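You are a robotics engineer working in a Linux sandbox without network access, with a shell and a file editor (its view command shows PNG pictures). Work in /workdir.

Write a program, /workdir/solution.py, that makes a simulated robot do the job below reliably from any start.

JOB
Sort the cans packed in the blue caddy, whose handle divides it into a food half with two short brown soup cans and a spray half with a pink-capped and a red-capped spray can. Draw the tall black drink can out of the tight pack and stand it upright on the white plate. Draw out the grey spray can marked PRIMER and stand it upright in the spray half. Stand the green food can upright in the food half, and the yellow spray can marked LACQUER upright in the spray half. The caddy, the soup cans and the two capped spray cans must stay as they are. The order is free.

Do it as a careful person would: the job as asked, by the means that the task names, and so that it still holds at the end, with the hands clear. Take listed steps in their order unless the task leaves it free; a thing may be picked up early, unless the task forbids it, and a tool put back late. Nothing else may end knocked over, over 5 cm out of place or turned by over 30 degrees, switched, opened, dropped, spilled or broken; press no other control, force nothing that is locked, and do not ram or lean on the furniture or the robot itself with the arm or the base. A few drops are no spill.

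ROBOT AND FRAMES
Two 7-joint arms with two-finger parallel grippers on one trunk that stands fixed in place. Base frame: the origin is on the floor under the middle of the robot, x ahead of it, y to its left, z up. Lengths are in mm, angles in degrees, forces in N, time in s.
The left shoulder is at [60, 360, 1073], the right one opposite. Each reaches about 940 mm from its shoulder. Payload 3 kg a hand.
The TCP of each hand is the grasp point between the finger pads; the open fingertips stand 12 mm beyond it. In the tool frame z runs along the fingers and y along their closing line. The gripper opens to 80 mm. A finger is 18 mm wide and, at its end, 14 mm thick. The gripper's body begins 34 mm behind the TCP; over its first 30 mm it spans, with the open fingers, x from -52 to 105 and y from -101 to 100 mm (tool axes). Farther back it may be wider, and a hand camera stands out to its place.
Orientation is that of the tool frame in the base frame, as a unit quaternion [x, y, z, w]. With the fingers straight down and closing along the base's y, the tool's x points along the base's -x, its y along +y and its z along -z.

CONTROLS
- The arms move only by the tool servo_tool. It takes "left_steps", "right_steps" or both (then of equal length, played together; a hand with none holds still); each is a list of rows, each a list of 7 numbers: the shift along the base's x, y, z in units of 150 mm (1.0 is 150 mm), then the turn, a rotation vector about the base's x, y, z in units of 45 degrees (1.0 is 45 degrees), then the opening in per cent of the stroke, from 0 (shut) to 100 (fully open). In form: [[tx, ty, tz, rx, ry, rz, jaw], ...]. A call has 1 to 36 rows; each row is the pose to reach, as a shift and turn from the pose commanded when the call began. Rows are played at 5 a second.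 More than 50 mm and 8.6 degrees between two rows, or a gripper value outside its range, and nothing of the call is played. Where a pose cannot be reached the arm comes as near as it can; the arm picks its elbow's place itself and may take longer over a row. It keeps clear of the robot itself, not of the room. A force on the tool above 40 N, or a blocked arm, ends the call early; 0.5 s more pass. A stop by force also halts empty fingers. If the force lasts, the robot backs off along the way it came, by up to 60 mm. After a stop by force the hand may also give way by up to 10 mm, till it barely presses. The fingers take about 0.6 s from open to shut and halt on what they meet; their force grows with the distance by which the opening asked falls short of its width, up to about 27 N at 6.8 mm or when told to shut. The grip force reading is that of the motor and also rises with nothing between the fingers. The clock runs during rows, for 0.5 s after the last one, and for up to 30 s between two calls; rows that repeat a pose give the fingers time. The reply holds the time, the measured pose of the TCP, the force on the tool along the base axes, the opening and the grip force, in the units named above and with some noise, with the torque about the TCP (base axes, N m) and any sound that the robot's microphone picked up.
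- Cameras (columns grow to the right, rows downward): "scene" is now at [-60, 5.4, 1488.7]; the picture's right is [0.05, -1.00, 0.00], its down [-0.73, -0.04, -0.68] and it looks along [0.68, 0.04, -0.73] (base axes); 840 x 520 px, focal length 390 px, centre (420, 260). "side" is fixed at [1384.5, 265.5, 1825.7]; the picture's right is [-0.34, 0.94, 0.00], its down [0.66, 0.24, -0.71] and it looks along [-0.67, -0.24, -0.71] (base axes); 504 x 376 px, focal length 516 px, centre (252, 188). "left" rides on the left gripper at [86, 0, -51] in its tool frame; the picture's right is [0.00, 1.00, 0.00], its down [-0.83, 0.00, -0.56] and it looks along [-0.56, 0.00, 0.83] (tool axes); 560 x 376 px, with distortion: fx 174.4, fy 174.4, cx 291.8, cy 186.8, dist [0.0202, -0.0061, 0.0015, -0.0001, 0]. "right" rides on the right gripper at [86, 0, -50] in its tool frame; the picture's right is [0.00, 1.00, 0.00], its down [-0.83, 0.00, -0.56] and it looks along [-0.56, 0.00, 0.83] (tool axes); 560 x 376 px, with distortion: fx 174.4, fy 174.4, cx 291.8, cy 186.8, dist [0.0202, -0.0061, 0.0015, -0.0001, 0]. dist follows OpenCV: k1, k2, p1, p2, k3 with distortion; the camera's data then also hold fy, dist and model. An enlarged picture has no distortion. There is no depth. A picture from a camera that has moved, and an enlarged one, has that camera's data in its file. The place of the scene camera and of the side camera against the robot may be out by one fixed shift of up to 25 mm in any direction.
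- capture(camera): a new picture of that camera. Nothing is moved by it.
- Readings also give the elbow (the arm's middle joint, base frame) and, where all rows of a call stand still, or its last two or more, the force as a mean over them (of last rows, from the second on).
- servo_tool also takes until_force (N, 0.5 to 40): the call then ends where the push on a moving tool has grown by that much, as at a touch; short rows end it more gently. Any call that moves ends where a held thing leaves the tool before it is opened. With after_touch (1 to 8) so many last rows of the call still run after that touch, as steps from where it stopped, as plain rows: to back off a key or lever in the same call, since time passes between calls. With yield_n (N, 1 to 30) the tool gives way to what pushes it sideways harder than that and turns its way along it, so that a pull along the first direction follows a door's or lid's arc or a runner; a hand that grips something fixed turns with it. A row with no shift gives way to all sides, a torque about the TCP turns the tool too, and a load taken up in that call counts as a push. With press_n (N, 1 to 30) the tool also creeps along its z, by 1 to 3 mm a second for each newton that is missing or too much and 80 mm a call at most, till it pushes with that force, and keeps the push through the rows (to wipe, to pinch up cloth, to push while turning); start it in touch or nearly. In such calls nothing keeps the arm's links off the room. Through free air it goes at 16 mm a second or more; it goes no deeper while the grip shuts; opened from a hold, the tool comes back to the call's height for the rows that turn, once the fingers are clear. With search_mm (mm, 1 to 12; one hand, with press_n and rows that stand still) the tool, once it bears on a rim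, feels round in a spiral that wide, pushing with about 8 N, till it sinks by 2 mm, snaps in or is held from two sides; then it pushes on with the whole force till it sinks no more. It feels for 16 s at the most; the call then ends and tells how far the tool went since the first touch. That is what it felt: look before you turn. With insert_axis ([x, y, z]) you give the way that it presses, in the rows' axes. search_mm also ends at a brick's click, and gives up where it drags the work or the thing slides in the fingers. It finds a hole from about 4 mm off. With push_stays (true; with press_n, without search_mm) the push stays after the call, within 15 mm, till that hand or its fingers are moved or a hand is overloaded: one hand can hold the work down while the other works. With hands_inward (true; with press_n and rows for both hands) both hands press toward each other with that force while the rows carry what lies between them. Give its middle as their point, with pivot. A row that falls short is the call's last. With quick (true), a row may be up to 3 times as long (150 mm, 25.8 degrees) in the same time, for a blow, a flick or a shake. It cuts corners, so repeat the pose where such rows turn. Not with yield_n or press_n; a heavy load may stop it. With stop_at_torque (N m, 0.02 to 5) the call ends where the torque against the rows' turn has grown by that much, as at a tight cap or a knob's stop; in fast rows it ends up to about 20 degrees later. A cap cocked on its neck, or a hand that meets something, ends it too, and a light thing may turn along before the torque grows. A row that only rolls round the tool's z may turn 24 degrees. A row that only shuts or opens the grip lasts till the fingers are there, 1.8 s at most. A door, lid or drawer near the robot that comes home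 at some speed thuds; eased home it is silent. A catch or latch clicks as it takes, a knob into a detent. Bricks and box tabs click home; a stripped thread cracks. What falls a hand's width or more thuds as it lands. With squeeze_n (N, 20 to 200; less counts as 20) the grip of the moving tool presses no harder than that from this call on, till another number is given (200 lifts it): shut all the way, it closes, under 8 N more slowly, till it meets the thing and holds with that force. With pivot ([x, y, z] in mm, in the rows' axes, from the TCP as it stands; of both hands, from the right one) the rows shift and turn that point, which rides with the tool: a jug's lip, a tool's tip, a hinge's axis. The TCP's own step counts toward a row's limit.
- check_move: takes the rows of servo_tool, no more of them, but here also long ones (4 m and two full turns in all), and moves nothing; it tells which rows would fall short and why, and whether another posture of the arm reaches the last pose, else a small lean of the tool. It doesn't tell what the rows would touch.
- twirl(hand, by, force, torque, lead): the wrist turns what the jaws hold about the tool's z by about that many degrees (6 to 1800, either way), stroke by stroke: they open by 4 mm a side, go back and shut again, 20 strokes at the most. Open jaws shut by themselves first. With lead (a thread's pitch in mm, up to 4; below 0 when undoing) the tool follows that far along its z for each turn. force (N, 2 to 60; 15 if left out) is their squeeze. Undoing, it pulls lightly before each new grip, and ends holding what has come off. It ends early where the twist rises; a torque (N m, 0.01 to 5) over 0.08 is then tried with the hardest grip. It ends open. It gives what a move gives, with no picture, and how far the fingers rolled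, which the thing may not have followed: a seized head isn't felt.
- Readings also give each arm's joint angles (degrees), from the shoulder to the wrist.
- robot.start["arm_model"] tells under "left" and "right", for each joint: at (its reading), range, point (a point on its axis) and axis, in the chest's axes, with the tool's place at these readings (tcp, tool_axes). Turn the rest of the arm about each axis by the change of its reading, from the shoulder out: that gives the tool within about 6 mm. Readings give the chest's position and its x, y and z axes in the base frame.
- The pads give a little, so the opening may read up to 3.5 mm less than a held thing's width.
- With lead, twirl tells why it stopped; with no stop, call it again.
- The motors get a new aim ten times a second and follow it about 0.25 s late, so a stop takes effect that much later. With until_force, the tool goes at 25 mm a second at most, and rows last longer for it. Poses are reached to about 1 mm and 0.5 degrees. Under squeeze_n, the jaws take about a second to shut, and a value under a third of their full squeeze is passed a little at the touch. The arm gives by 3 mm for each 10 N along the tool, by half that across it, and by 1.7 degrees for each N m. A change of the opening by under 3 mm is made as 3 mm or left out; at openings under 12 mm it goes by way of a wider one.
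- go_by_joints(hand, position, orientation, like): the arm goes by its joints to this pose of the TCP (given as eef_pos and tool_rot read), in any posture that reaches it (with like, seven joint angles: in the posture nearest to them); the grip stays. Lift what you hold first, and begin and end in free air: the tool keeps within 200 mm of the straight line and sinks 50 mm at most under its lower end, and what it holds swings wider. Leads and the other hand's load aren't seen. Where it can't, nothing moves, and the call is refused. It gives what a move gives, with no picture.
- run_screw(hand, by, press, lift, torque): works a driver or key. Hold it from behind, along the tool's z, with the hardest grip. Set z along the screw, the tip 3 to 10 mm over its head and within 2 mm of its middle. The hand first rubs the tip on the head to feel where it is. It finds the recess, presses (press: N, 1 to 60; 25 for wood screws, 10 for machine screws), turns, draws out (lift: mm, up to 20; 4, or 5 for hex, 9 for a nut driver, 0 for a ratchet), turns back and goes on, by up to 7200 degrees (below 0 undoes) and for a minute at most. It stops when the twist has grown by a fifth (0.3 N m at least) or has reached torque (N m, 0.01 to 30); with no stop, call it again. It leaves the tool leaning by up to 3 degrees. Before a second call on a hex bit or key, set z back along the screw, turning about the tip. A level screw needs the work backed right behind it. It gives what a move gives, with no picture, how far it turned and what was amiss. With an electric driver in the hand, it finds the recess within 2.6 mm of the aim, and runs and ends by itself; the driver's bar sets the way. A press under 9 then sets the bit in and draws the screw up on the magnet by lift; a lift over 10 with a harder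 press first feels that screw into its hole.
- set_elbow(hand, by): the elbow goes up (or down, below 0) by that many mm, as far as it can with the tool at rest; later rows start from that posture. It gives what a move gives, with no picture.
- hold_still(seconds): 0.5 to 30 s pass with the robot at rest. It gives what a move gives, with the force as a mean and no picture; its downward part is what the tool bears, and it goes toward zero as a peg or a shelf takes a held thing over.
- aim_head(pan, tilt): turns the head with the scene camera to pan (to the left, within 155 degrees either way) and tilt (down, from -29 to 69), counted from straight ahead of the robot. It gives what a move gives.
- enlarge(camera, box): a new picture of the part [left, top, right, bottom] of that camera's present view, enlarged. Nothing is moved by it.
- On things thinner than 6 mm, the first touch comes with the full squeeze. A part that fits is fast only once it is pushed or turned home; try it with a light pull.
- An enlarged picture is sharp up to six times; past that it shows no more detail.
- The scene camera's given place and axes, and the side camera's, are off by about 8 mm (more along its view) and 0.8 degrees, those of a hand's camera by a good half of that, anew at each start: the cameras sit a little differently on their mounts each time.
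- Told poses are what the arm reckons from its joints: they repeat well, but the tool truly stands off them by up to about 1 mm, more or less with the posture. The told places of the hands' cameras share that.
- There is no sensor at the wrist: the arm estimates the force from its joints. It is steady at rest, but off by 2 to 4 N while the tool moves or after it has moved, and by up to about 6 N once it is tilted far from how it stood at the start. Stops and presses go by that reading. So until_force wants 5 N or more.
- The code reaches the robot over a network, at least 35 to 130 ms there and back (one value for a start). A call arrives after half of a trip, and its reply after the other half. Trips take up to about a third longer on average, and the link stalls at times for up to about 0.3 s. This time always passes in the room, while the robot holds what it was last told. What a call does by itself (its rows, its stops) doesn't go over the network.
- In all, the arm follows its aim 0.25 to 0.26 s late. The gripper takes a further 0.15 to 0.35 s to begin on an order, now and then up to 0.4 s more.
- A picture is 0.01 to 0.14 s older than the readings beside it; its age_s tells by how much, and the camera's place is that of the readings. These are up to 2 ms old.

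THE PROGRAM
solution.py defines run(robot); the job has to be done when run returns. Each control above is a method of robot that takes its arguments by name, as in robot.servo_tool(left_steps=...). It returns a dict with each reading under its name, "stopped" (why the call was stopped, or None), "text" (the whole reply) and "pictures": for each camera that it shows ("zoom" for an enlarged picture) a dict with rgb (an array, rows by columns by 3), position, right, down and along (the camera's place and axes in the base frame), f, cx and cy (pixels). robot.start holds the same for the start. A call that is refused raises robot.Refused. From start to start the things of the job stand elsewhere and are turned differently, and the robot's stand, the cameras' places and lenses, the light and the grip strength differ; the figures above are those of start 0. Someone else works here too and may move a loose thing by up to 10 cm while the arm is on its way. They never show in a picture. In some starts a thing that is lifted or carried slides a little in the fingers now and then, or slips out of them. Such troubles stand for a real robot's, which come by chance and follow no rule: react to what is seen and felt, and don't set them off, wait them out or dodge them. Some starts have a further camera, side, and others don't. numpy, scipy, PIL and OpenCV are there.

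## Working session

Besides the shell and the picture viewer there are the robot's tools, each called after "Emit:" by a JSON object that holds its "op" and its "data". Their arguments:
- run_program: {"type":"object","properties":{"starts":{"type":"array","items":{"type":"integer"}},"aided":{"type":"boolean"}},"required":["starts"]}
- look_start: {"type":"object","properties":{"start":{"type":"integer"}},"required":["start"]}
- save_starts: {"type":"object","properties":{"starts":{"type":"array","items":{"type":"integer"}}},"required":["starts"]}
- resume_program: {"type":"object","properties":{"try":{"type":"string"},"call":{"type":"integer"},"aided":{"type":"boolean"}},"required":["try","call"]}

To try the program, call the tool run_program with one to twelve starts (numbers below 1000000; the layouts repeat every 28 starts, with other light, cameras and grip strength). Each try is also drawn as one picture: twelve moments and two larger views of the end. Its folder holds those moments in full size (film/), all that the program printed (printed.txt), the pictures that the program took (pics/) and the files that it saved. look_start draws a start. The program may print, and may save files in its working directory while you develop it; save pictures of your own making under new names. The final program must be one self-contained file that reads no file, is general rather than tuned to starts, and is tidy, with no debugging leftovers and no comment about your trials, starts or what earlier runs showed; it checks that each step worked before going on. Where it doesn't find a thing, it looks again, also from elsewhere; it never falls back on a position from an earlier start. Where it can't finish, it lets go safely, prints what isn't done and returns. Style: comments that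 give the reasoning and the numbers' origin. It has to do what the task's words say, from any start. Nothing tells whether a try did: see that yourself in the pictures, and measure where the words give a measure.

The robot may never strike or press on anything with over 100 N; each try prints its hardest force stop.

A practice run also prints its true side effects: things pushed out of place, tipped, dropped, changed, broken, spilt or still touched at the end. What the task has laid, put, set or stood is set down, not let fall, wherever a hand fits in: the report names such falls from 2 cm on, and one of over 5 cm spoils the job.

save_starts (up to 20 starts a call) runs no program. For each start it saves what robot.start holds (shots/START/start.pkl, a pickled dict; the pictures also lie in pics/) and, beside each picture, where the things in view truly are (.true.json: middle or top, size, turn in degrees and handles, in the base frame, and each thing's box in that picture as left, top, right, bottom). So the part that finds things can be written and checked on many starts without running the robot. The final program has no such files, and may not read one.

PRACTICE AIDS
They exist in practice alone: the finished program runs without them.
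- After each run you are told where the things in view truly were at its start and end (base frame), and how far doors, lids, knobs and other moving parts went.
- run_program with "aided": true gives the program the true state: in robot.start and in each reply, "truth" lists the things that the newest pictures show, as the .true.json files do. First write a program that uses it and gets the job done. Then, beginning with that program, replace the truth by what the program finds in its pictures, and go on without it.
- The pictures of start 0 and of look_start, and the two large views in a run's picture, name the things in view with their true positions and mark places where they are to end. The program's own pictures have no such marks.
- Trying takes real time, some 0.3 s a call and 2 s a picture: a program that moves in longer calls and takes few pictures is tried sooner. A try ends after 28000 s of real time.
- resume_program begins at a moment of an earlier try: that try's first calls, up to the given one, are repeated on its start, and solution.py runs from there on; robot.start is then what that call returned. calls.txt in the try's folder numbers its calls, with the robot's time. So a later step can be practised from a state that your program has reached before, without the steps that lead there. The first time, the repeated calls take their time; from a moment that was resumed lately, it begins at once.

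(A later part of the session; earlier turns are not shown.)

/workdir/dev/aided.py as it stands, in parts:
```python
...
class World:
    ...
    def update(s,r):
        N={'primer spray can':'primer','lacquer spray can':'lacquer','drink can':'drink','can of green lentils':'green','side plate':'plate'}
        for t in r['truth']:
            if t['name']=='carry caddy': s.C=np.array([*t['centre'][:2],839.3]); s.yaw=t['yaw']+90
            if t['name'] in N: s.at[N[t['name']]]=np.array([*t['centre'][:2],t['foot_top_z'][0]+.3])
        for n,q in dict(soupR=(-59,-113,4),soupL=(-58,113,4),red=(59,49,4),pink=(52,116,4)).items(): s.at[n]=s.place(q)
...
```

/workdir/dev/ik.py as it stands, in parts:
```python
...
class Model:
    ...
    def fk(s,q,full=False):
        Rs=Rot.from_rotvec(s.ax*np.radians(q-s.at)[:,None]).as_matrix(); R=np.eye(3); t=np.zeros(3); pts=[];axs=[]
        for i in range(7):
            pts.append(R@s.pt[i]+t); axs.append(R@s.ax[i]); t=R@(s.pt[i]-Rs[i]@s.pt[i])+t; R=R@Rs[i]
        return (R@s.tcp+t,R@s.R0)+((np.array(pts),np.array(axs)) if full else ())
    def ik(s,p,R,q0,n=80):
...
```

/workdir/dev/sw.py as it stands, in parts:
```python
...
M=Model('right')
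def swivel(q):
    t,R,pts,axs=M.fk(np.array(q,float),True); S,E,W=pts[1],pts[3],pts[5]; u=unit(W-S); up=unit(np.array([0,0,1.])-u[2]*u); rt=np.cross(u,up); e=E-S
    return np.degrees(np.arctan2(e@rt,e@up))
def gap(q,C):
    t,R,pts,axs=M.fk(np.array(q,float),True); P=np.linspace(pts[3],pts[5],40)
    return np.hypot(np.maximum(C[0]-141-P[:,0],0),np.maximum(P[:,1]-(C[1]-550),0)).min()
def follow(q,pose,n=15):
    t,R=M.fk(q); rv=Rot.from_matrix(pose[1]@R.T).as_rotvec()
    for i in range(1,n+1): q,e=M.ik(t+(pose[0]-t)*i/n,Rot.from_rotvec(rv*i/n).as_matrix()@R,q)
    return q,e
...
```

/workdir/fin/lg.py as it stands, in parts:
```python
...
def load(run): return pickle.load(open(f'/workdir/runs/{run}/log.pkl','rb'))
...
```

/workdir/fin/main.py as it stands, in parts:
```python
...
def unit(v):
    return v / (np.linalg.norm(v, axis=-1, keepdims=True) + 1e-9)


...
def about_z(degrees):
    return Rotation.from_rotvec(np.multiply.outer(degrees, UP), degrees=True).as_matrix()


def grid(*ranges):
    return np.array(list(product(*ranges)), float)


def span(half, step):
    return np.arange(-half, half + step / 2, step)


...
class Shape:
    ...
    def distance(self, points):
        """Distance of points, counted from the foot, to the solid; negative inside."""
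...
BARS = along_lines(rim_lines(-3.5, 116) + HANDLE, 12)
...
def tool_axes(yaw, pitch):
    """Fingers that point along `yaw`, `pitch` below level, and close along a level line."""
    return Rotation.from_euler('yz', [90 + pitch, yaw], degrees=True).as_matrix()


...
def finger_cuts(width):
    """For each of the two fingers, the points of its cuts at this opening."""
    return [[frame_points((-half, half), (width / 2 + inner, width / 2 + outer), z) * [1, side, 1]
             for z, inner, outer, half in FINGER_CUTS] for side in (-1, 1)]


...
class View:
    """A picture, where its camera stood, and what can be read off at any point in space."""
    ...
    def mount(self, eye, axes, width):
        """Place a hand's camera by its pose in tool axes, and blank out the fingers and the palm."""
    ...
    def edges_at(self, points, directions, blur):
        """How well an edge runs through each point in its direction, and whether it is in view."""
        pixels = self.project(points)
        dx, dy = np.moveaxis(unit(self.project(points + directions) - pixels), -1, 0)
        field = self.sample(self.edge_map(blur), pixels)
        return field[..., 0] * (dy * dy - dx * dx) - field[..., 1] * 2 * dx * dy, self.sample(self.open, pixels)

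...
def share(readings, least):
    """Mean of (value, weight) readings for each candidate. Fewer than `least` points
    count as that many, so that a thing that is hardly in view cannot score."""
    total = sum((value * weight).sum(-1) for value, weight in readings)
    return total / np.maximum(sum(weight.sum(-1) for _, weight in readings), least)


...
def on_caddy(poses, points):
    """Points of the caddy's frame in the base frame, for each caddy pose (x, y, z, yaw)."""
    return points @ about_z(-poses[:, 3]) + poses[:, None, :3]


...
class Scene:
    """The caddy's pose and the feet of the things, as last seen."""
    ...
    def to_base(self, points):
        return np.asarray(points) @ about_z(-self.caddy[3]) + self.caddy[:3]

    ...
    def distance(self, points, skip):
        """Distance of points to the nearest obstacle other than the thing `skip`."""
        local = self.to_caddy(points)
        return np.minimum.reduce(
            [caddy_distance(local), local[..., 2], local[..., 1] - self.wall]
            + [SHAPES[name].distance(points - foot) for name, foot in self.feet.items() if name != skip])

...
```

```bash
cd /workdir/dev; ls ../shots/0/pics; python3 -c "
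import json
d=json.load(open('../shots/0/pics/000_scene.true.json')); print(json.dumps(d)[:1500])
"; cat geo.py | head -60
```

```text
000_left.json
000_left.png
000_left.true.json
000_right.json
000_right.png
000_right.true.json
000_scene.json
000_scene.png
000_scene.true.json
000_side.json
000_side.png
000_side.true.json
{"time_s": 0.0, "things": [{"name": "drink can", "centre": [612.0, 226.0, 926.0], "size": [66.0, 66.0, 166.0], "yaw": -90.0, "tilt": 0, "foot_top_z": [843.0, 1009.0], "box": [323, 161, 360, 209]}, {"name": "side plate", "centre": [611.0, -248.0, 849.0], "size": [200.0, 197.0, 20.0], "yaw": -87.0, "tilt": 0, "foot_top_z": [839.0, 859.0], "box": [508, 203, 597, 263]}, {"name": "primer spray can", "centre": [611.0, 154.0, 934.0], "size": [64.0, 64.0, 182.0], "yaw": -90.0, "tilt": 0, "foot_top_z": [843.0, 1025.0], "box": [357, 159, 391, 211]}, {"name": "can of green lentils", "centre": [600.0, -60.0, 894.0], "size": [75.0, 75.0, 110.0], "yaw": -90.0, "tilt": 0, "foot_top_z": [839.0, 949.0], "box": [453, 189, 491, 249]}, {"name": "lacquer spray can", "centre": [694.0, -66.0, 930.0], "size": [64.0, 64.0, 182.0], "yaw": -111.0, "tilt": 0, "foot_top_z": [839.0, 1021.0], "box": [459, 143, 492, 193]}, {"name": "lid", "centre": [721.0, 306.0, 1035.0], "size": [57.0, 57.0, 52.0], "yaw": -90.0, "tilt": 4, "foot_top_z": [1006.0, 1063.0], "box": [296, 113, 325, 145]}, {"name": "primer can button", "centre": [611.0, 154.0, 1037.0], "handles": [[611.0, 154.0, 1043.0]], "moves": "slides", "axis": [0.01, 0.0, -1.0], "now": -0.0, "shut_open": [0.0, 4.0], "box": [367, 153, 375, 163]}, {"name": "lid", "centre": [728.0, 240.0, 997.0], "size": [66.0, 66.0, 46.0], "yaw": -90.0, "tilt": 0, "foot_top_z": [974.0, 1020.0], "box": [329, 129, 359, 160]}, {"name": "can of soup", "centre":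 [612.0, 303.0, 898
import numpy as np,sys
sys.path.insert(0,'/workdir/dev')
from lib0 import *
def boxpts(x,y,z,st=4):
    ax=[np.linspace(a,b,max(2,int(np.ceil((b-a)/st))+1)) for a,b in(x,y,z)]
    G=np.stack(np.meshgrid(*ax,indexing='ij'),-1); m=np.ones(G.shape[:3],bool); m[1:-1,1:-1,1:-1]=False
    return G[m]
def hand(w,st=4):
    P={}
    f=[]
    for s in(1,-1):
        for z in np.linspace(-34,11.7,14):
            o=np.interp(z,[-34,-23,-6,12],[24,24,13.3,13.3]); i=np.interp(z,[-34,-23,-6.1,-6,12],[11,11,7,0,0]); h=np.interp(z,[-34,-23,-6,12],[10.5,10.5,9,9])
            f.append(boxpts((-h,h),(w/2+i,w/2+o),(z,z+.01),st)*[1,s,1])
    P['finger']=np.vstack(f)
    b=[boxpts((-15,15),(-94,94),(-34,-33.99),st)]
    for z in np.arange(-37,-125,-st):
        h=np.interp(-z,[34,38,65,90,125],[15,17,21,24,30]); y=np.interp(-z,[34,44,100,125],[94,101,101,92])
        q=boxpts((-h,h),(-y,y),(z,z+.01),st); b.append(q[(abs(q[:,0])>h-.1)|(abs(q[:,1])>y-.1)])
    P['body']=np.vstack(b)
    P['box']=boxpts((-52,-31),(-15,15),(-85,-45),st)
    c=boxpts((-11,11),(-12,12),(-11,11),st); a=np.radians(-34); c=c@Rot.from_euler('y',a).as_matrix().T+[91,0,-65]
    t=np.linspace(0,1,18)[:,None]; s=np.array([22,0,-100])*(1-t)+np.array([85,0,-70])*t
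    P['cam']=np.vstack([c]+[s+[0,dy,dz] for dy in(-4,4) for dz in(-5,5)])
    a=np.linspace(0,2*np.pi,40)
    P['wrist']=np.vstack([np.c_[r*np.cos(a),r*np.sin(a),0*a+z] for z,r in[(-100,32),(-110,44),(-125,46),(-150,46),(-175,50),(-210,55)]])
    return P
SPRAY=np.array([(0,0),(32,0),(32,160.2),(19.5,179),(8,184),(8,200),(0,200)],float)
DRINK=np.array([(0,0),(33,0),(33,152),(29,160),(29,166),(0,166)],float)
TIN=np.array([(0,0),(37.5,0),(37.5,110),(0,110)],float)
def polysd(q,poly):
    d=np.full(len(q),1e9); ins=np.zeros(len(q),bool)
    for a,b in zip(poly,np.roll(poly,-1,0)):
        e=b-a; t=np.clip((q-a)@e/(e@e),0,1)
        if not(a[0]==0 and b[0]==0): d=np.minimum(d,np.linalg.norm(q-a-t[:,None]*e,axis=1))
        if a[1]!=b[1]: ins^=((a[1]>q[:,1])!=(b[1]>q[:,1]))&(q[:,0]<a[0]+(q[:,1]-a[1])*e[0]/e[1])
    return np.where(ins,-d,d)
def can(P,foot,prof): return polysd(np.c_[np.hypot(P[:,0]-foot[0],P[:,1]-foot[1]),P[:,2]-foot[2]],prof)
def caddy(P):
    x,y,z=abs(P[:,0]),abs(P[:,1]),P[:,2]
    t=np.clip((z-843)/114,0,1); r=25
    def rr(hx,hy):
        a,b=x-hx+r,y-hy+r; return np.hypot(np.maximum(a,0),np.maximum(b,0))+np.minimum(np.maximum(a,b),0)-r
    d=np.maximum(-rr(108.5+14*t,158+14*t),rr(114+16*t,164+16*t)); dz=z-957.5
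    wall=np.where((d>0)&(dz>0),np.hypot(d,dz),np.maximum(d,dz))
    dp=np.maximum(np.maximum(z-1050.5,(z-1031-1.23*(117.5-y))/1.585),y-177); dx=x-7
    div=np.where((dp>0)&(dx>0),np.hypot(dp,dx),np.maximum(dp,dx))
    return wall,div
CANS=dict(soupR=((-59,-113,843),TIN),soupL=((-58,113,843),TIN),primer=((-59,-36,843),SPRAY),drink=((-58,36,843),DRINK),
  red=((59,49,843),np.array([(0,0),(33,0),(33,177),(0,177)],float)),pink=((52,116,843),np.array([(0,0),(30,0),(30,221),(0,221)],float)))
def clear(H,p,R,cans,target=None):
    o={}
    for k,q in H.items():
        P=q@R.T+p; w,d=caddy(P); o[k+'-wall']=w.min(); o[k+'-div']=d.min()
        for n,(f,pr) in cans.items():
            if n==target and k=='finger': continue
            o[k+'-'+n]=can(P,f,pr).min()
    return o
def worst(o,n=3): return ' '.join(f'{k}:{v:.1f}' for k,v in sorted(o.items(),key=lambda t:t[1])[:n])
def pose(foot,h,yaw,pitch,up,a=3):
```

```bash
cd /workdir/dev; cat > t_sw2.py <<'E'
from sw import *
import json,glob
def layout(i):
    T={}
    for f in glob.glob(f'../shots/{i}/pics/*.true.json'):
        for t in json.load(open(f))['things']: T[t['name']]=t
    g=lambda k:np.array([*[v for n,v in T.items() if k in n and 'button' not in n][0]['centre'][:2],839.3])
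    return g('caddy'),g('lacquer'),g('lentil'),g('plate')
def set_swivel(q,s):
    t,R=M.fk(q)
    for k in range(200):
        d=s-swivel(q)
        if abs(d)<.5: break
        _,_,pts,axs=M.fk(q,True); J=np.vstack([np.cross(axs,t-pts).T,300*axs.T]); n=np.linalg.svd(J)[2][-1]
        g=swivel(q+n*.5)-swivel(q); q,_=M.ik(t,R,q+n*np.sign(g*d)*min(2,abs(d)))
    return q
G=F.SPRAY_GRIP; U=F.UP
def seq(C,f,yaw,h):
    slot=C+[71,-114,4]; ax=F.tool_axes(35,70); b=G.pose(f,yaw,60); ab=lambda p,z:np.array([*p[:2],C[2]+z])
    return [(ab(f-70*unit(ax[:,2]*[1,1,0]),300),ax),(ab(b[0],300),b[1]),b,G.pose(f,yaw),G.pose(ab(f,h),yaw),G.pose(ab(slot,h),50),G.pose(slot+135*U,50),G.pose(slot+75*U,95),G.pose(slot,95),G.pose(slot+75*U,95),G.pose(slot+140*U,50)]
if __name__=='__main__':
  s0=float(sys.argv[1]); seen=set()
  for i in range(28):
    C,L,Gr,P=layout(i); o=[]
    for name,f,yaw,h in(('L',L,34,150),('P',C+[-59,-36,4],40,240)):
        if name=='P' and tuple(C) in seen: continue
        q,e=follow(np.array([26,-4,9,105,-2,75,35.]),(C+[-100,-290,360],F.tool_axes(0,85))); q=set_swivel(q,s0); q0=q
        R=[]
        for pose in seq(C,f,yaw,h):
            q,e=follow(q,pose,10); R.append((swivel(q),gap(q,C),e,*q))
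        R=np.array(R)
        o.append(f'{name} sw {R[[3,6,8,10],0].round().astype(int)} gap {R[:,1].min():.0f} e{R[:,2].max():.0f} q1 {R[:,3].max():.0f} q3 {R[:,5].min():.0f} q5 {abs(R[:,7]).max():.0f} q6 {R[:,8].min():.0f}')
    seen.add(tuple(C))
    print(i,C[:2].astype(int),(L-C)[:2].astype(int),' | '.join(o))
E
python3 t_sw2.py 3 & python3 t_sw2.py -20 > /tmp/b; wait; cat /tmp/b
```

```text
0 [670 190] [  24 -256] L sw [-17 -24 -21 -24] gap 190 e0 q1 86 q3 -64 q5 90 q6 11 | P sw [ -8 -14  -9 -14] gap 208 e0 q1 89 q3 -49 q5 60 q6 -0
1 [670 240] [  70 -250] L sw [ 9 19 46 19] gap 115 e0 q1 11 q3 17 q5 12 q6 -1 | P sw [ 9 27 58 28] gap 103 e0 q1 28 q3 16 q5 57 q6 9
0 [670 190] [  24 -256] L sw [-20 -27 -24 -27] gap 197 e0 q1 -83 q3 103 q5 92 q6 13 | P sw [-15 -21 -18 -21] gap 218 e0 q1 -78 q3 114 q5 68 q6 4
1 [670 240] [  70 -250] L sw [-19 -24 -18 -24] gap 192 e0 q1 77 q3 -60 q5 78 q6 14 | P sw [-19 -22 -15 -22] gap 190 e0 q1 96 q3 -59 q5 64 q6 7Traceback (most recent call last):
  File "/workdir/dev/t_sw2.py", line 24, in <module>
    C,L,Gr,P=layout(i); o=[]
             ~~~~~~^^^
  File "/workdir/dev/t_sw2.py", line 8, in layout
    return g('caddy'),g('lacquer'),g('lentil'),g('plate')
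           ~^^^^^^^^^
  File "/workdir/dev/t_sw2.py", line 7, in <lambda>
    g=lambda k:np.array([*[v for n,v in T.items() if k in n and 'button' not in n][0]['centre'][:2],839.3])
                          ~~~~~~~~~~~~~~~~~~~~~~~~~~~~~~~~~~~~~~~~~~~~~~~~~~~~~~~~~~~^^^^^^^^^^
KeyError: 'centre'
Traceback (most recent call last):
  File "/workdir/dev/t_sw2.py", line 24, in <module>
    C,L,Gr,P=layout(i); o=[]
             ~~~~~~^^^
  File "/workdir/dev/t_sw2.py", line 8, in layout
    return g('caddy'),g('lacquer'),g('lentil'),g('plate')
           ~^^^^^^^^^
  File "/workdir/dev/t_sw2.py", line 7, in <lambda>
    g=lambda k:np.array([*[v for n,v in T.items() if k in n and 'button' not in n][0]['centre'][:2],839.3])
                          ~~~~~~~~~~~~~~~~~~~~~~~~~~~~~~~~~~~~~~~~~~~~~~~~~~~~~~~~~~~^^^^^^^^^^
KeyError: 'centre'
```

```bash
cd /workdir/dev; cat > t_sw3.py <<'E'
from t_sw2 import *
def layout(i):
    T={}
    for f in glob.glob(f'../shots/{i}/pics/*.true.json'):
        for t in json.load(open(f))['things']:
            if 'centre' in t: T[t['name']]=t
    g=lambda k:np.array([*[v for n,v in T.items() if k in n and 'button' not in n][0]['centre'][:2],839.3])
    return g('drink')+[58,-36,0],g('lacquer'),g('lentil'),g('plate')
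def nearest(q,like):
    t,R=M.fk(q)
    for k in range(300):
        _,_,pts,axs=M.fk(q,True); J=np.vstack([np.cross(axs,t-pts).T,300*axs.T]); n=np.linalg.svd(J)[2][-1]
        d=n@(like-q)
        if abs(d)<.2: break
        q,_=M.ik(t,R,q+n*np.clip(d,-3,3))
    return q
if __name__=='__main__':
  q3=float(sys.argv[1]); seen=set()
  for i in range(28):
    C,L,Gr,P=layout(i); C=np.r_[np.round(C[:2]/10)*10,C[2]]; o=[]
    for name,f,yaw,h in(('L',L,34,150),('P',C+[-59,-36,4],40,240)):
        if name=='P' and tuple(C) in seen: continue
        q,e=follow(np.array([26,-4,9,105,-2,75,35.]),(C+[-100,-290,360],F.tool_axes(0,85)))
        like=q.copy(); like[0]+=q[2]-q3; like[2]=q3; q=nearest(q,like); q0=q
        R=[]
        for pose in seq(C,f,yaw,h):
            q,e=follow(q,pose,10); R.append((swivel(q),gap(q,C),e,*q))
        R=np.array(R)
        o.append(f'{name} g{q0[:3].round().astype(int)} sw {R[[3,6,8,10],0].round().astype(int)} gap {R[:,1].min():.0f} e{R[:,2].max():.0f} q1 {R[:,3].max():.0f} q3 {R[:,5].min():.0f} q5 {abs(R[:,7]).max():.0f} q6 {R[:,8].min():.0f}')
    seen.add(tuple(C))
    print(i,C[:2].astype(int),(L-C)[:2].astype(int),' | '.join(o))
E
python3 t_sw3.py -15 & python3 t_sw3.py -30 > /tmp/b; wait; echo; cat /tmp/b
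```

```text
0 [670 190] [  24 -256] L g[ 43  -1 -15] sw [-1 -7  0 -7] gap 184 e0 q1 49 q3 -23 q5 75 q6 3 | P g[ 43  -1 -15] sw [-3  4 18  4] gap 168 e0 q1 51 q3 -9 q5 30 q6 -3
1 [670 240] [  70 -250] L g[ 47   4 -15] sw [ 2 -2 12 -2] gap 163 e0 q1 40 q3 -15 q5 40 q6 1 | P g[ 47   4 -15] sw [-5  5 24  5] gap 146 e0 q1 56 q3 -11 q5 23 q6 2
2 [620 140] [  91 -240] L g[ 40 -13 -13] sw [-3 -5 -4 -5] gap 188 e0 q1 47 q3 -24 q5 78 q6 7 | P g[ 40 -13 -13] sw [-4  3 12  3] gap 184 e0 q1 55 q3 -17 q5 42 q6 -9
3 [620 190] [  70 -250] L g[ 45  -9 -14] sw [-1 -6 -2 -6] gap 170 e0 q1 52 q3 -26 q5 76 q6 3 | P g[ 45  -9 -14] sw [-6  4 17  4] gap 151 e0 q1 60 q3 -18 q5 35 q6 -5
4 [670 190] [  25 -246] L g[ 43  -1 -15] sw [ 0 -6  1 -6] gap 191 e0 q1 49 q3 -22 q5 71 q6 1
5 [720 190] [  95 -252] L g[ 40   7 -15] sw [   2    0   28 -162] gap 179 e768 q1 38 q3 -12 q5 41 q6 9 | P g[ 40   7 -15] sw [  -1    5   32 -161] gap 180 e772 q1 47 q3 -6 q5 21 q6 1
6 [620 190] [  63 -252] L g[ 45  -9 -14] sw [-2 -7 -3 -7] gap 169 e0 q1 54 q3 -28 q5 79 q6 3
7 [670 190] [  50 -253] L g[ 43  -1 -15] sw [ 1 -5  3 -5] gap 181 e0 q1 43 q3 -19 q5 64 q6 3
8 [720 190] [  32 -244] L g[ 40   7 -15] sw [   3   -3   26 -163] gap 184 e766 q1 38 q3 -13 q5 49 q6 3
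9 [620 190] [  70 -250] L g[ 45  -9 -14] sw [-1 -6 -2 -6] gap 170 e0 q1 52 q3 -26 q5 76 q6 3
10 [620 190] [  82 -243] L g[ 45  -9 -14] sw [ 0 -5  0 -5] gap 173 e0 q1 49 q3 -23 q5 69 q6 2
11 [720 190] [  70 -250] L g[ 40   7 -15] sw [   2   -1   27 -162] gap 183 e767 q1 38 q3 -13 q5 44 q6 7
12 [670 190] [  38 -257] L g[ 43  -1 -15] sw [ 0 -6  2 -6] gap 181 e0 q1 46 q3 -21 q5 70 q6 3
13 [620 240] [ 107 -235] L g[ 50  -4 -14] sw [ 1 -2  9 -2] gap 153 e0 q1 43 q3 -17 q5 43 q6 0 | P g[ 50  -4 -14] sw [-7  4 22  4] gap 124 e0 q1 63 q3 -18 q5 27 q6 -1
14 [720 190] [  70 -250] L g[ 40   7 -15] sw [   2   -1   27 -162] gap 183 e767 q1 38 q3 -13 q5 44 q6 7
15 [670 140] [  70 -250] L g[ 38  -5 -14] sw [-1 -4  1 -4] gap 193 e0 q1 38 q3 -18 q5 70 q6 8 | P g[ 38  -5 -14] sw [0 1 9 1] gap 200 e0 q1 47 q3 -6 q5 42 q6 -6
16 [670 190] [  21 -257] L g[ 43  -1 -15] sw [-1 -7  0 -7] gap 184 e0 q1 50 q3 -24 q5 76 q6 3
17 [670 190] [  70 -250] L g[ 43  -1 -15] sw [ 2 -4  5 -4] gap 180 e0 q1 39 q3 -16 q5 57 q6 3
18 [720 190] [  20 -255] L g[ 40   7 -15] sw [   2   -4   25 -163] gap 185 e764 q1 37 q3 -14 q5 56 q6 3
19 [670 140] [-104 -355] L g[ 38  -5 -14] sw [ 20 -30 -29 -29] gap 181 e0 q1 97 q3 -84 q5 78 q6 -14
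20 [670 240] [ 105 -253] L g[ 47   4 -15] sw [ 1 -2 13 -1] gap 157 e0 q1 37 q3 -14 q5 37 q6 5
21 [670 240] [  41 -245] L g[ 47   4 -15] sw [ 2 -3 10 -3] gap 164 e0 q1 44 q3 -16 q5 41 q6 -2
22 [620 240] [  55 -244] L g[ 50  -4 -14] sw [ 3 -5  5 -5] gap 162 e0 q1 53 q3 -23 q5 49 q6 -5
23 [670 190] [ 107 -244] L g[ 43  -1 -15] sw [ 2 -2  9 -2] gap 177 e0 q1 36 q3 -15 q5 47 q6 6
24 [670 140] [  16 -268] L g[ 38  -5 -14] sw [-5 -9 -7 -9] gap 186 e0 q1 51 q3 -30 q5 88 q6 9
25 [620 190] [  39 -252] L g[ 45  -9 -14] sw [-4 -9 -7 -9] gap 173 e0 q1 63 q3 -35 q5 88 q6 2
26 [720 190] [  70 -250] L g[ 40   7 -15] sw [   2   -1   27 -162] gap 183 e767 q1 38 q3 -13 q5 44 q6 7
27 [620 190] [  89 -246] L g[ 45  -9 -14] sw [ 0 -5  0 -5] gap 170 e0 q1 47 q3 -22 q5 67 q6 2

0 [670 190] [  24 -256] L g[ 58  -1 -30] sw [ -6 -13  -8 -13] gap 185 e0 q1 61 q3 -36 q5 81 q6 6 | P g[ 58  -1 -30] sw [-4 -2  7 -2] gap 185 e0 q1 64 q3 -21 q5 43 q6 -3
1 [670 240] [  70 -250] L g[ 61   4 -31] sw [-3 -9  2 -8] gap 173 e0 q1 52 q3 -29 q5 54 q6 4 | P g[ 61   4 -31] sw [-7 -2 12 -2] gap 162 e0 q1 66 q3 -21 q5 36 q6 1
2 [620 140] [  91 -240] L g[ 55 -15 -26] sw [ -9  -9 -11  -9] gap 190 e0 q1 59 q3 -37 q5 84 q6 10 | P g[ 55 -15 -26] sw [-4 -1  3 -1] gap 204 e0 q1 65 q3 -21 q5 51 q6 -9
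3 [620 190] [  70 -250] L g[ 60 -10 -27] sw [ -7 -11  -9 -11] gap 171 e0 q1 64 q3 -39 q5 82 q6 6 | P g[ 60 -10 -27] sw [-6 -1  7 -1] gap 176 e0 q1 68 q3 -24 q5 46 q6 -6
4 [670 190] [  25 -246] L g[ 58  -1 -30] sw [ -5 -12  -7 -12] gap 193 e0 q1 60 q3 -34 q5 79 q6 5
5 [720 190] [  95 -252] L g[ 54   8 -31] sw [  -4   -7   22 -164] gap 187 e761 q1 39 q3 -25 q5 52 q6 13 | P g[ 54   8 -31] sw [  -4   -3   26 -163] gap 185 e765 q1 59 q3 -20 q5 33 q6 2
6 [620 190] [  63 -252] L g[ 60 -10 -27] sw [ -8 -12 -10 -11] gap 170 e0 q1 67 q3 -41 q5 85 q6 6
7 [670 190] [  50 -253] L g[ 58  -1 -30] sw [ -5 -10  -5 -10] gap 185 e0 q1 54 q3 -32 q5 73 q6 7
8 [720 190] [  32 -244] L g[ 54   8 -31] sw [  -3   -9   20 -164] gap 188 e759 q1 47 q3 -27 q5 61 q6 7
9 [620 190] [  70 -250] L g[ 60 -10 -27] sw [ -7 -11  -9 -11] gap 171 e0 q1 64 q3 -39 q5 82 q6 6
10 [620 190] [  82 -243] L g[ 60 -10 -27] sw [-6 -9 -7 -9] gap 176 e0 q1 60 q3 -35 q5 77 q6 6
11 [720 190] [  70 -250] L g[ 54   8 -31] sw [  -3   -8   21 -164] gap 188 e761 q1 42 q3 -26 q5 55 q6 10
12 [670 190] [  38 -257] L g[ 58  -1 -30] sw [ -6 -12  -6 -11] gap 183 e0 q1 57 q3 -33 q5 78 q6 7
13 [620 240] [ 107 -235] L g[ 65  -5 -29] sw [-3 -7  1 -7] gap 167 e0 q1 56 q3 -31 q5 53 q6 3 | P g[ 65  -5 -29] sw [-9 -1 11 -1] gap 148 e0 q1 72 q3 -25 q5 40 q6 -2
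14 [720 190] [  70 -250] L g[ 54   8 -31] sw [  -3   -8   21 -164] gap 188 e761 q1 42 q3 -26 q5 55 q6 10
15 [670 140] [  70 -250] L g[ 53  -6 -29] sw [-7 -9 -7 -9] gap 197 e0 q1 49 q3 -33 q5 77 q6 12 | P g[ 53  -6 -29] sw [ 0 -5  0 -5] gap 216 e0 q1 61 q3 -21 q5 52 q6 -6
16 [670 190] [  21 -257] L g[ 58  -1 -30] sw [ -7 -13  -8 -13] gap 185 e0 q1 62 q3 -37 q5 83 q6 6
17 [670 190] [  70 -250] L g[ 58  -1 -30] sw [-4 -9 -3 -9] gap 185 e0 q1 50 q3 -31 q5 68 q6 7
18 [720 190] [  20 -255] L g[ 54   8 -31] sw [  -3  -11   19 -165] gap 189 e758 q1 48 q3 -28 q5 67 q6 7
19 [670 140] [-104 -355] L g[ 53  -6 -29] sw [18 28 59 29] gap 110 e0 q1 163 q3 -126 q5 20 q6 -14
20 [670 240] [ 105 -253] L g[ 61   4 -31] sw [-4 -8  3 -8] gap 166 e0 q1 47 q3 -28 q5 50 q6 8
21 [670 240] [  41 -245] L g[ 61   4 -31] sw [-2 -9  1 -9] gap 174 e0 q1 55 q3 -30 q5 56 q6 1
22 [620 240] [  55 -244] L g[ 65  -5 -29] sw [ -1 -10  -3  -9] gap 166 e0 q1 64 q3 -34 q5 65 q6 -1
23 [670 190] [ 107 -244] L g[ 58  -1 -30] sw [-4 -8  0 -7] gap 186 e0 q1 46 q3 -29 q5 59 q6 10
24 [670 140] [  16 -268] L g[ 53  -6 -29] sw [-12 -17 -17 -17] gap 185 e0 q1 70 q3 -49 q5 92 q6 11
25 [620 190] [  39 -252] L g[ 60 -10 -27] sw [-11 -16 -15 -15] gap 170 e0 q1 81 q3 -53 q5 92 q6 4
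26 [720 190] [  70 -250] L g[ 54   8 -31] sw [  -3   -8   21 -164] gap 188 e761 q1 42 q3 -26 q5 55 q6 10
27 [620 190] [  89 -246] L g[ 60 -10 -27] sw [-6 -9 -7 -9] gap 174 e0 q1 58 q3 -35 q5 76 q6 6
```

```bash
cd /workdir/dev; grep -n -i "slot\|yaw\|95" ../runs/008_start5/solution.py | head -20; cut -c1-200 ../runs/008_start5/printed.txt | head -40; cat > t_sw4.py <<'E'
from t_sw3 import *
C=np.array([720,190,839.3]); f=C+[-59,-36,4]
for q3 in(9,-20):
  q,e=follow(np.array([26,-4,9,105,-2,75,35.]),(C+[-100,-290,360],F.tool_axes(0,85)))
  like=q.copy(); like[0]+=q[2]-q3; like[2]=q3; q=nearest(q,like)
  for pose in seq(C,f,40,240)[:10]:
    q,e=follow(q,pose,10); print(q.round(),round(swivel(q)),round(gap(q,C)),round(e,1))
E
python3 t_sw4.py
```

```text
6:def tool_axes(yaw,pitch):
7:    a,p=np.radians(yaw),np.radians(pitch)
23:    b.append(np.linspace([22,0,-95],[80,0,-67],8))
50:    def __init__(s): s.at={}; s.C=None; s.yaw=0
52:    def Rc(s): return Rot.from_euler('z',s.yaw,degrees=True).as_matrix()
62:            if t['name']=='carry caddy': s.C=np.array([*t['centre'][:2],839.3]); s.yaw=t['yaw']+90
111:def gpose(foot,h,yaw,pitch,a):
112:    R=tool_axes(yaw,pitch); return foot+h*UP-a*R[:,2],R
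119:def plan(W,A,name,yaws,pitches,pref):
122:        for yaw in yaws:
123:            p,R=gpose(W.at[name],h,yaw,pitch,a); k=clearance(W,name,p,R,w); c.append((min(k,15)-.02*abs(yaw-pref)-.1*abs(pitch-pitches[0]),k,yaw,pitch))
124:    for sc,k,yaw,pitch in sorted(c,reverse=True):
125:        p,R=gpose(W.at[name],h,yaw,pitch,a)
127:            print(name,'plan',yaw,pitch,round(k,1)); return yaw,pitch
128:        print('unreach',yaw,pitch)
129:def pick(W,A,name,yaws,pitches,pref):
132:        f=W.at[name].copy(); yaw,pitch=plan(W,A,name,yaws,pitches,pref); p,R=gpose(f,h,yaw,pitch,a); A.jaw=w/.8
140:        A.held=name; A.grip(2*SHAPES[name][0,0]-9,4); return yaw,pitch
141:def setdown(W,A,name,foot,h,yaw,pitch,a,w,back=60):
142:    p,R=gpose(foot,h,yaw,pitch,a); A.path((p+8*UP,R,20)); A.look(name+'_low',W)
lacquer plan 30 45 34.8
   hold lacquer 42.3 rel [  3.   2. -64.] tilt 0 foot 839.0 w 63.2 ff 35.6 F [-2.5  2.   1.4]
   hold lacquer 43.5 rel [  3.   1. -65.] tilt 0 foot 859.0 w 63.2 ff 36.0 F [-3.   1.  -3.3]
   hold lacquer 45.0 rel [  3.   2. -65.] tilt 0 foot 983.0 w 63.2 ff 35.2 F [-2.8  1.4 -1.9]
   hold lacquer 47.0 rel [  2.   2. -65.] tilt 0 foot 979.0 w 63.2 ff 35.0 F [-2.2  1.1 -1.2]
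   hold lacquer 49.4 rel [  0.   4. -64.] tilt 0 foot 919.0 w 63.2 ff 35.5 F [-2.   0.6 -3.3]
   hold lacquer 50.8 rel [  0.   4. -65.] tilt 0 foot 851.0 w 63.2 ff 35.4 F [-2.1 -0.2 -3.7]
  STOP 52.9 stopped in row 7 (right hand): the force on the tool changed by as much as was asked; the commanded pose now lies on the row's line, as far along as t
   hold lacquer 52.9 rel [ -0.   3. -65.] tilt 0 foot 844.0 w 63.2 ff 35.5 F [-1.7  0.  -0.9]
lacquer touch at [-0.1  0.3  0.8] True
   hold lacquer 54.4 rel [ -0.   3. -65.] tilt 0 foot 844.0 w 72.2 ff 0.0 F [-1.8 -0.1  1.2]
  SHORT 49.8 0.1 [ 10.2  66.7  40.   27.2   6.3  75.7 -72.7]
  SHORT 12.2 0.1 [ 16.6  54.3  17.4  26.2 -16.3  95.9  24.1]
   hold lacquer 70.0 rel [  2.   0. -78.] tilt 0 foot 844.0 w 62.8 ff 42.3 F [ 0.2  0.9 -0.8]
   hold lacquer 71.1 rel [ -0.  -0. -79.] tilt 0 foot 857.0 w 62.8 ff 43.0 F [-1.3  1.  -4.5]
   hold lacquer 73.5 rel [  1.   0. -78.] tilt 0 foot 857.0 w 62.8 ff 42.4 F [-0.3 -0.7 -3.5]
  STOP 76.0 stopped in row 10 (left hand): the force on the tool changed by as much as was asked; the commanded pose now lies on the row's line, as far along as t
   hold lacquer 76.0 rel [  2.   0. -78.] tilt 0 foot 844.0 w 62.8 ff 42.3 F [-0.4 -0.5 -2.1]
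pinch touch [0.54586891 0.         1.34566362]
   hold lacquer 78.0 rel [  2.  -0. -81.] tilt 0 foot 843.0 w 79.7 ff 0.1 F [ 0.1 -1.7  2.3]
primer plan 40 45 2.8
   hold primer 90.7 rel [  3.   2. -64.] tilt 0 foot 843.0 w 63.4 ff 35.0 F [-3.   2.2  1.6]
   hold primer 91.8 rel [  2.   2. -64.] tilt 0 foot 863.0 w 63.4 ff 35.1 F [-2.3  0.6 -3.6]
   hold primer 94.2 rel [  2.   1. -64.] tilt 0 foot 1073.0 w 63.4 ff 35.0 F [-1.7  1.1 -3. ]
   hold primer 97.0 rel [  3.   2. -64.] tilt 0 foot 979.0 w 63.4 ff 35.1 F [-3.2  0.7 -2.2]
   hold primer 99.5 rel [ -0.   2. -64.] tilt 0 foot 923.0 w 63.4 ff 34.6 F [-2.8  0.1 -4.2]
  SHORT 4.3 2.5 [  8.1  73.1  63.6  26.5 -19.2  73.1 -65.5]
   hold primer 101.0 rel [  0.   2. -64.] tilt 0 foot 851.0 w 63.4 ff 35.4 F [-2.2 -0.3 -3.1]
  STOP 103.0 stopped in row 7 (right hand): the force on the tool changed by as much as was asked; the commanded pose now lies on the row's line, as far along as t
   hold primer 103.0 rel [  0.   3. -64.] tilt 0 foot 844.0 w 63.4 ff 34.7 F [-2.  -0.3 -0.4]
primer touch at [ 0.2 -0.3  0.2] True
   hold primer 105.3 rel [ -0.   2. -64.] tilt 0 foot 843.0 w 72.4 ff 0.0 F [-1.8 -0.8  1.3]
  SHORT 49.4 0.3 [  5.4  68.7  56.1  30.7  -9.1  73.9 -69.7]
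drink plan 25 60 16.3
  SHORT 230.6 71.4 [  8.6  70.5  55.5  24.   -9.4  77.3 -69.8]
  STOP 111.3 stopped in row 9 (right hand): the force on the tool passed its limit at 56 N (the readings are from after the stop); the commanded pose is now the me
MOVED at pre drink [ 1. 27. -2.]
drink plan 20 60 17.8
MOVED at hover drink [-21.  -2.   2.]
drink plan 30 60 24.4
[ 26.  19.  18.  90. -10.  52.  12.] 6 330 0.0
[ 25.  17.  16. 105. -14.  14.  11.] 5 319 0.0
[ 31.  24.   8. 109. -22.   2.  18.] 3 313 0.0
[ 33.  34.   6.  99. -22.   2.  19.] 3 313 0.0
[ 25.  21.  18.  85. -13.  30.   8.] 7 320 0.0
[ 13.  39.  27.  58.  -1.  43. -22.] 18 225 0.0
[ 10.  40.  27.  73.   0.  29. -25.] 18 221 0.0
[ 11.  69.  45.  27.   1.  73. -71.] 145 190 3.1
[  6.  69.  45.  41.   2.  63. -75.] 42 174 0.0
[ 11.  69.  45.  27.   0.  73. -71.] 137 189 3.1
[ 51.  19. -11.  90.   2.  52.   5.] -4 352 0.0
[ 49.  16.  -9. 106.   5.  13.  -3.] -2 346 0.0
[ 46.  23.  -5. 110.   8.   2.  -6.] -2 349 0.0
[ 44.  34.  -3. 100.   9.   1.  -6.] -2 349 0.0
[48. 20. -9. 85.  5. 30. -2.] -3 346 0.0
[ 28.  37.   0.  58.  21.  44. -31.] 0 249 0.0
[ 28.  37.   3.  72.  25.  31. -38.] 2 254 0.0
[ 14.  67.  33.  27.  12.  74. -74.] -152 191 3.2
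[ 10.  66.  33.  41.  15.  63. -79.] 30 182 0.0
[ 11.  69.  43.  27.   2.  73. -72.] -179 190 3.1
```

```bash
cd /workdir/dev; cat > t_cl.py <<'E'
from t_sw3 import *
C=np.array([720,190,839.3])
sc=F.Scene(np.r_[C,0]); sc.wall=-550
sc.feet={n:C+q for n,q in {'lacquer':(68,-36,4),'drink can':(-58,36,4),'soup can':(-59,-113,4),'other soup can':(-58,113,4),'red cap':(59,49,4),'pink cap':(52,116,4)}.items()}
slot=sc.to_base(F.END_SLOT)
yaws=range(50,106,5)
for w in(63,72):
  print('w',w,list(yaws))
  hand=np.vstack([F.BODY,*sum(F.finger_cuts(w),[])])
  for h in range(0,131,10):
    o=[]
    for y in yaws:
        p,R=G.pose(slot+h*U,y); o.append(round(sc.distance(hand@R.T+p,'primer').min()))
    print(h,o)
print('q4')
for h in range(0,131,10):
    o=[]
    for y in yaws:
        q,e=M.ik(*G.pose(slot+h*U,y),[25,45,15,65,15,45,-50]); o.append(round(q[3]) if e<.5 else -1)
    print(h,o)
E
python3 t_cl.py
```

```text
w 63 [50, 55, 60, 65, 70, 75, 80, 85, 90, 95, 100, 105]
0 [-6, -7, -7, -7, -5, -2, 2, 6, 9, 11, 14, 18]
10 [-6, -7, -7, -4, -2, 3, 5, 9, 11, 15, 17, 18]
20 [-5, -6, -2, 0, 3, 5, 9, 13, 15, 17, 18, 18]
30 [-4, 0, 2, 3, 7, 11, 13, 16, 18, 18, 18, 18]
40 [1, 3, 5, 9, 12, 14, 17, 19, 19, 18, 18, 18]
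50 [8, 7, 11, 13, 16, 19, 19, 19, 19, 18, 19, 20]
60 [17, 16, 16, 18, 19, 20, 20, 20, 20, 20, 21, 23]
70 [25, 24, 23, 22, 21, 21, 21, 22, 23, 24, 25, 27]
80 [31, 30, 28, 26, 25, 24, 24, 25, 27, 29, 31, 32]
90 [37, 35, 34, 33, 32, 31, 31, 30, 32, 35, 36, 39]
100 [44, 43, 41, 40, 40, 39, 39, 39, 39, 40, 43, 45]
110 [52, 51, 50, 49, 48, 48, 48, 47, 47, 48, 49, 52]
120 [61, 60, 59, 58, 58, 57, 57, 57, 57, 57, 57, 58]
130 [70, 69, 68, 67, 67, 67, 66, 66, 66, 66, 67, 67]
w 72 [50, 55, 60, 65, 70, 75, 80, 85, 90, 95, 100, 105]
0 [-6, -7, -7, -7, -5, -2, 0, 2, 4, 8, 12, 14]
10 [-6, -7, -7, -4, -2, -1, 1, 5, 9, 11, 13, 14]
20 [-5, -6, -2, -2, -1, 3, 6, 9, 11, 14, 14, 14]
30 [-4, -1, -2, 0, 5, 7, 9, 12, 15, 14, 14, 14]
40 [1, -1, 3, 6, 8, 11, 14, 14, 15, 14, 14, 14]
50 [7, 7, 8, 9, 12, 14, 14, 15, 15, 14, 15, 16]
60 [14, 13, 13, 15, 15, 15, 15, 15, 16, 16, 18, 20]
70 [23, 21, 20, 19, 17, 16, 16, 18, 19, 21, 22, 25]
80 [29, 26, 24, 23, 22, 21, 20, 22, 24, 26, 29, 31]
90 [34, 33, 31, 30, 29, 28, 28, 28, 30, 33, 35, 38]
100 [42, 40, 39, 38, 38, 37, 37, 37, 36, 38, 42, 44]
110 [50, 49, 48, 47, 47, 46, 46, 46, 46, 46, 48, 51]
120 [59, 58, 57, 57, 56, 56, 56, 55, 55, 55, 56, 57]
130 [68, 67, 67, 66, 66, 65, 65, 65, 65, 65, 65, 66]
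q4
0 [79, 77, 75, 73, 71, 67, 63, 58, 51, 41, -1, -1]
10 [79, 77, 75, 73, 70, 67, 63, 58, 51, 40, -1, -1]
20 [78, 77, 75, 73, 70, 67, 62, 57, 50, 38, -1, -1]
30 [78, 77, 75, 72, 70, 66, 62, 56, 49, 36, -1, -1]
40 [78, 76, 74, 72, 69, 66, 61, 56, 48, 34, -1, -1]
50 [78, 76, 74, 72, 69, 65, 61, 55, 47, 29, -1, -1]
60 [77, 76, 74, 71, 68, 65, 60, 54, 46, -1, -1, -1]
70 [77, 75, 73, 71, 68, 64, 59, 53, 44, -1, -1, -1]
80 [76, 75, 73, 70, 67, 63, 58, 52, 42, -1, -1, -1]
90 [76, 74, 72, 69, 66, 62, 57, 50, 40, -1, -1, -1]
100 [75, 73, 71, 69, 65, 61, 56, 49, 37, -1, -1, -1]
110 [74, 73, 70, 68, 64, 60, 55, 47, 32, -1, -1, -1]
120 [74, 72, 70, 67, 63, 59, 53, 45, -1, -1, -1, -1]
130 [73, 71, 69, 66, 62, 58, 52, 43, -1, -1, -1, -1]
```

View /workdir/runs/012_start69/film.png

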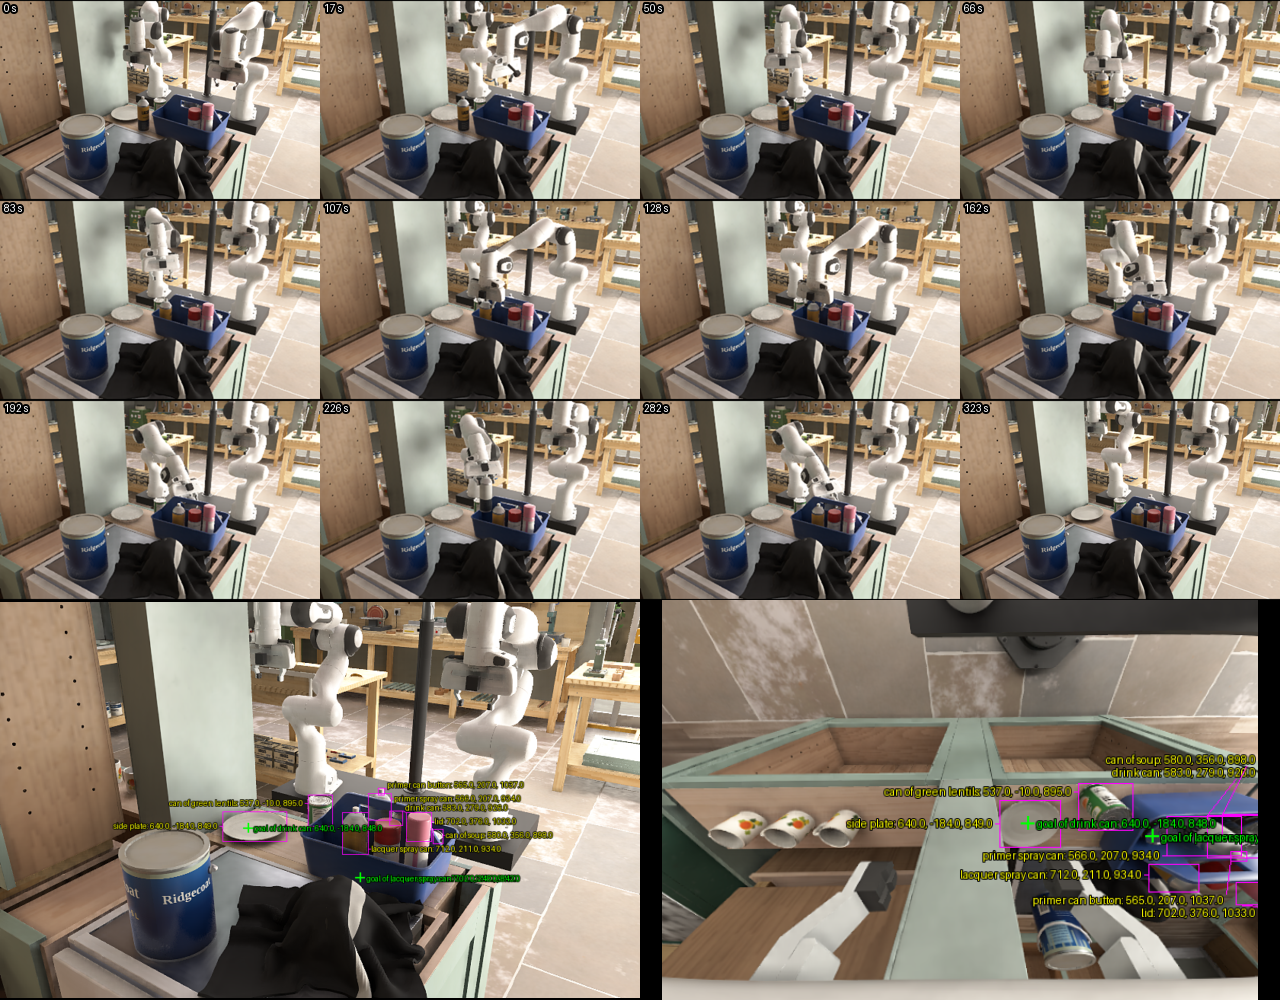

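```bash
cd /workdir/fin; cat > t_cad.py <<'E'
import main as M, numpy as np, pickle, sys
from lg import load
np.set_printoptions(suppress=True,linewidth=200,precision=2)
def views(run):
    out=[]
    for l in load(run):
        if l[0]=='view':
            v=M.View.__new__(M.View); v.__dict__.update(l[2]); v.rgb=v.rgb.astype(np.float32); v.maps={}; v.open=np.ones(v.rgb.shape[:2],np.float32); v.side=l[1]; v.w=l[3]; v.cam=l[4]; v.t=l[-1]; out.append(v)
    cams={v.side:v.cam for v in out if v.cam}
    for v in out:
        if v.side in cams: v.mount(*cams[v.side],v.w)
    return out
def cscore(views,poses,blur=0):
        points, directions = M.on_caddy(poses, M.BARS[0]), M.BARS[1] @ M.about_z(-poses[:, 3])
        readings = []
        for view in views:
            aside = M.unit(np.cross(directions, points - view.eye))
            readings.append(view.edges_at(points + aside * np.sign(aside[..., 2:]) * M.BAR_RADII, directions, blur))
        return M.share(readings, 32 * len(views))
if __name__=='__main__':
  V=views('012_start69'); C=np.array([620,240.12,839.88,-.06])
  for v in V[:31]:
    near=C+M.grid(M.span(2,1),M.span(2,1),[0],[0]); G=M.grid(M.span(60,3),M.span(60,3),[0],[0]); far=C+G[np.abs(G[:,:2]).max(1)>8]
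    s=cscore([v],far)
    print(v.no,v.side,round(v.t),(v.tool[0]-C[:3]).round(),cscore([v],near).max().round(2),s.max().round(2),(far[s.argmax()]-C)[:2])
E
python3 t_cad.py
```

```text
0 left 8 [-301.  120.  410.] 0.62 0.58 [-9.  3.]
1 right 10 [-300. -600.  410.] 0.57 0.57 [-3. -9.]
2 left 14 [ 29.  12. 312.] 0.57 0.33 [  0. -33.]
3 left 17 [  4. -47. 293.] 0.64 0.5 [  0. -21.]
4 left 19 [-104. -112.  292.] 0.54 0.46 [-9.  0.]
5 left 21 [  36. -102.  284.] 0.62 0.4 [ 0. 24.]
6 right 32 [-100. -290.  360.] 0.57 0.44 [-6. -9.]
7 right 34 [ -21. -300.  340.] 0.5 0.35 [ 0. -9.]
8 right 37 [   0. -250.  329.] 0.58 0.46 [ 0. -9.]
9 right 39 [ -20. -221.  341.] 0.61 0.5 [ 0. -9.]
10 right 50 [  48. -276.  300.] 0.53 0.47 [ 0. -9.]
11 right 53 [  68. -261.  299.] 0.64 0.62 [ 0. -9.]
12 right 56 [  68. -261.  199.] 0.56 0.44 [0. 9.]
13 right 63 [ 104. -237.  155.] 0.33 0.39 [ -6. -21.]
14 right 64 [ 104. -237.  176.] 0.37 0.38 [ 0. -9.]
15 right 66 [ 105. -237.  305.] 0.57 0.52 [ 0. 18.]
16 right 83 [  26. -168.  299.] 0.43 0.35 [ 0. -9.]
17 left 94 [  70. -113.  300.] 0.61 0.47 [ 0. 48.]
18 left 97 [  64. -115.  300.] 0.55 0.39 [ 0. 36.]
19 left 100 [  64. -115.  232.] 0.61 0.36 [ 0. 30.]
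20 left 106 [  69. -114.  173.] 0.45 0.35 [-9.  0.]
21 left 120 [ 70. -56. 301.] 0.54 0.35 [ 0. 15.]
22 left 122 [ 62. -69. 300.] 0.55 0.38 [-9.  0.]
23 left 124 [ 63. -69. 232.] 0.54 0.35 [ 0. -9.]
24 left 131 [ 68. -69. 172.] 0.29 0.24 [-6.  9.]
25 left 143 [ 68. -37. 300.] 0.51 0.38 [0. 9.]
26 right 152 [-117.  -75.  300.] 0.53 0.42 [-9.  0.]
27 right 155 [-94. -66. 301.] 0.51 0.43 [-12.  -6.]
28 right 158 [-94. -65. 202.] 0.25 0.19 [  0. -45.]
29 right 165 [-61. -38. 159.] 0.15 0.16 [-60. -54.]
30 right 166 [-62. -38. 179.] 0.07 0.15 [  0. -15.]
```

```bash
cd /workdir/fin; cat t_old.py; ls ../runs/008_start13 ../runs/010_start19 ../runs/008_start5; ls ../dev2
```

```text
from main import *
import main as M,pickle,time
for run in('006_start0','008_start5','008_start13'):
    L=pickle.load(open(f'../runs/{run}/log.pkl','rb')); t=time.time()
    T={}
    for side,idx in(('left',[0,1,2,5]),('right',[6,7,9,11])):
        V=[View(L[i]['pic'],(L[i]['p'],L[i]['R'])) for i in idx]; cam=align_on_fingers(V)
        for v in V: v.mount(*cam,80)
        T[side]=V
    c,s0=find_caddy_roughly(T['left']); c,s1=fit_caddy(T['left'],c); c,s2=fit_caddy(T['left']+T['right'],c)
    print(run,c.round(1),round(s0,2),round(s1,2),round(s2,2))
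    J=Job.__new__(Job); J.scene=Scene(c); _s=search; out=[]
    def s_(shape,views,feet):
        f,s=_s(shape,views,feet); far=feet[apart(feet,f)>25]; out.append(f'{J.scene.to_caddy(f)[:2].round(1)} {s:.2f}/{_s(shape,views,far)[1]:.2f}'); return f,s
    M.search=s_; J.find(PACKED,T['left']); J.find(LOOSE,T['right']); M.search=_s
    print(*[n[:4]+o for n,o in zip(PACKED+LOOSE,out)],round(time.time()-t))
../runs/008_start13:
calls.txt
film
film.png
log.pkl
pics
printed.txt
solution.py

../runs/008_start5:
calls.txt
film
film.png
log.pkl
pics
printed.txt
solution.py

../runs/010_start19:
calls.txt
film
film.png
pics
printed.txt
solution.py
cams.pkl
h1.py
h10.py
h11.py
h12.py
h13.py
h14.py
h15.py
h2.py
h3.py
h4.py
h5.py
h6.py
h7.py
h8.py
h9.py
p1.py
t1.py
t2.py
t3.py
t4.py
t5.py
t6.py
t7.py
vis0.py
```

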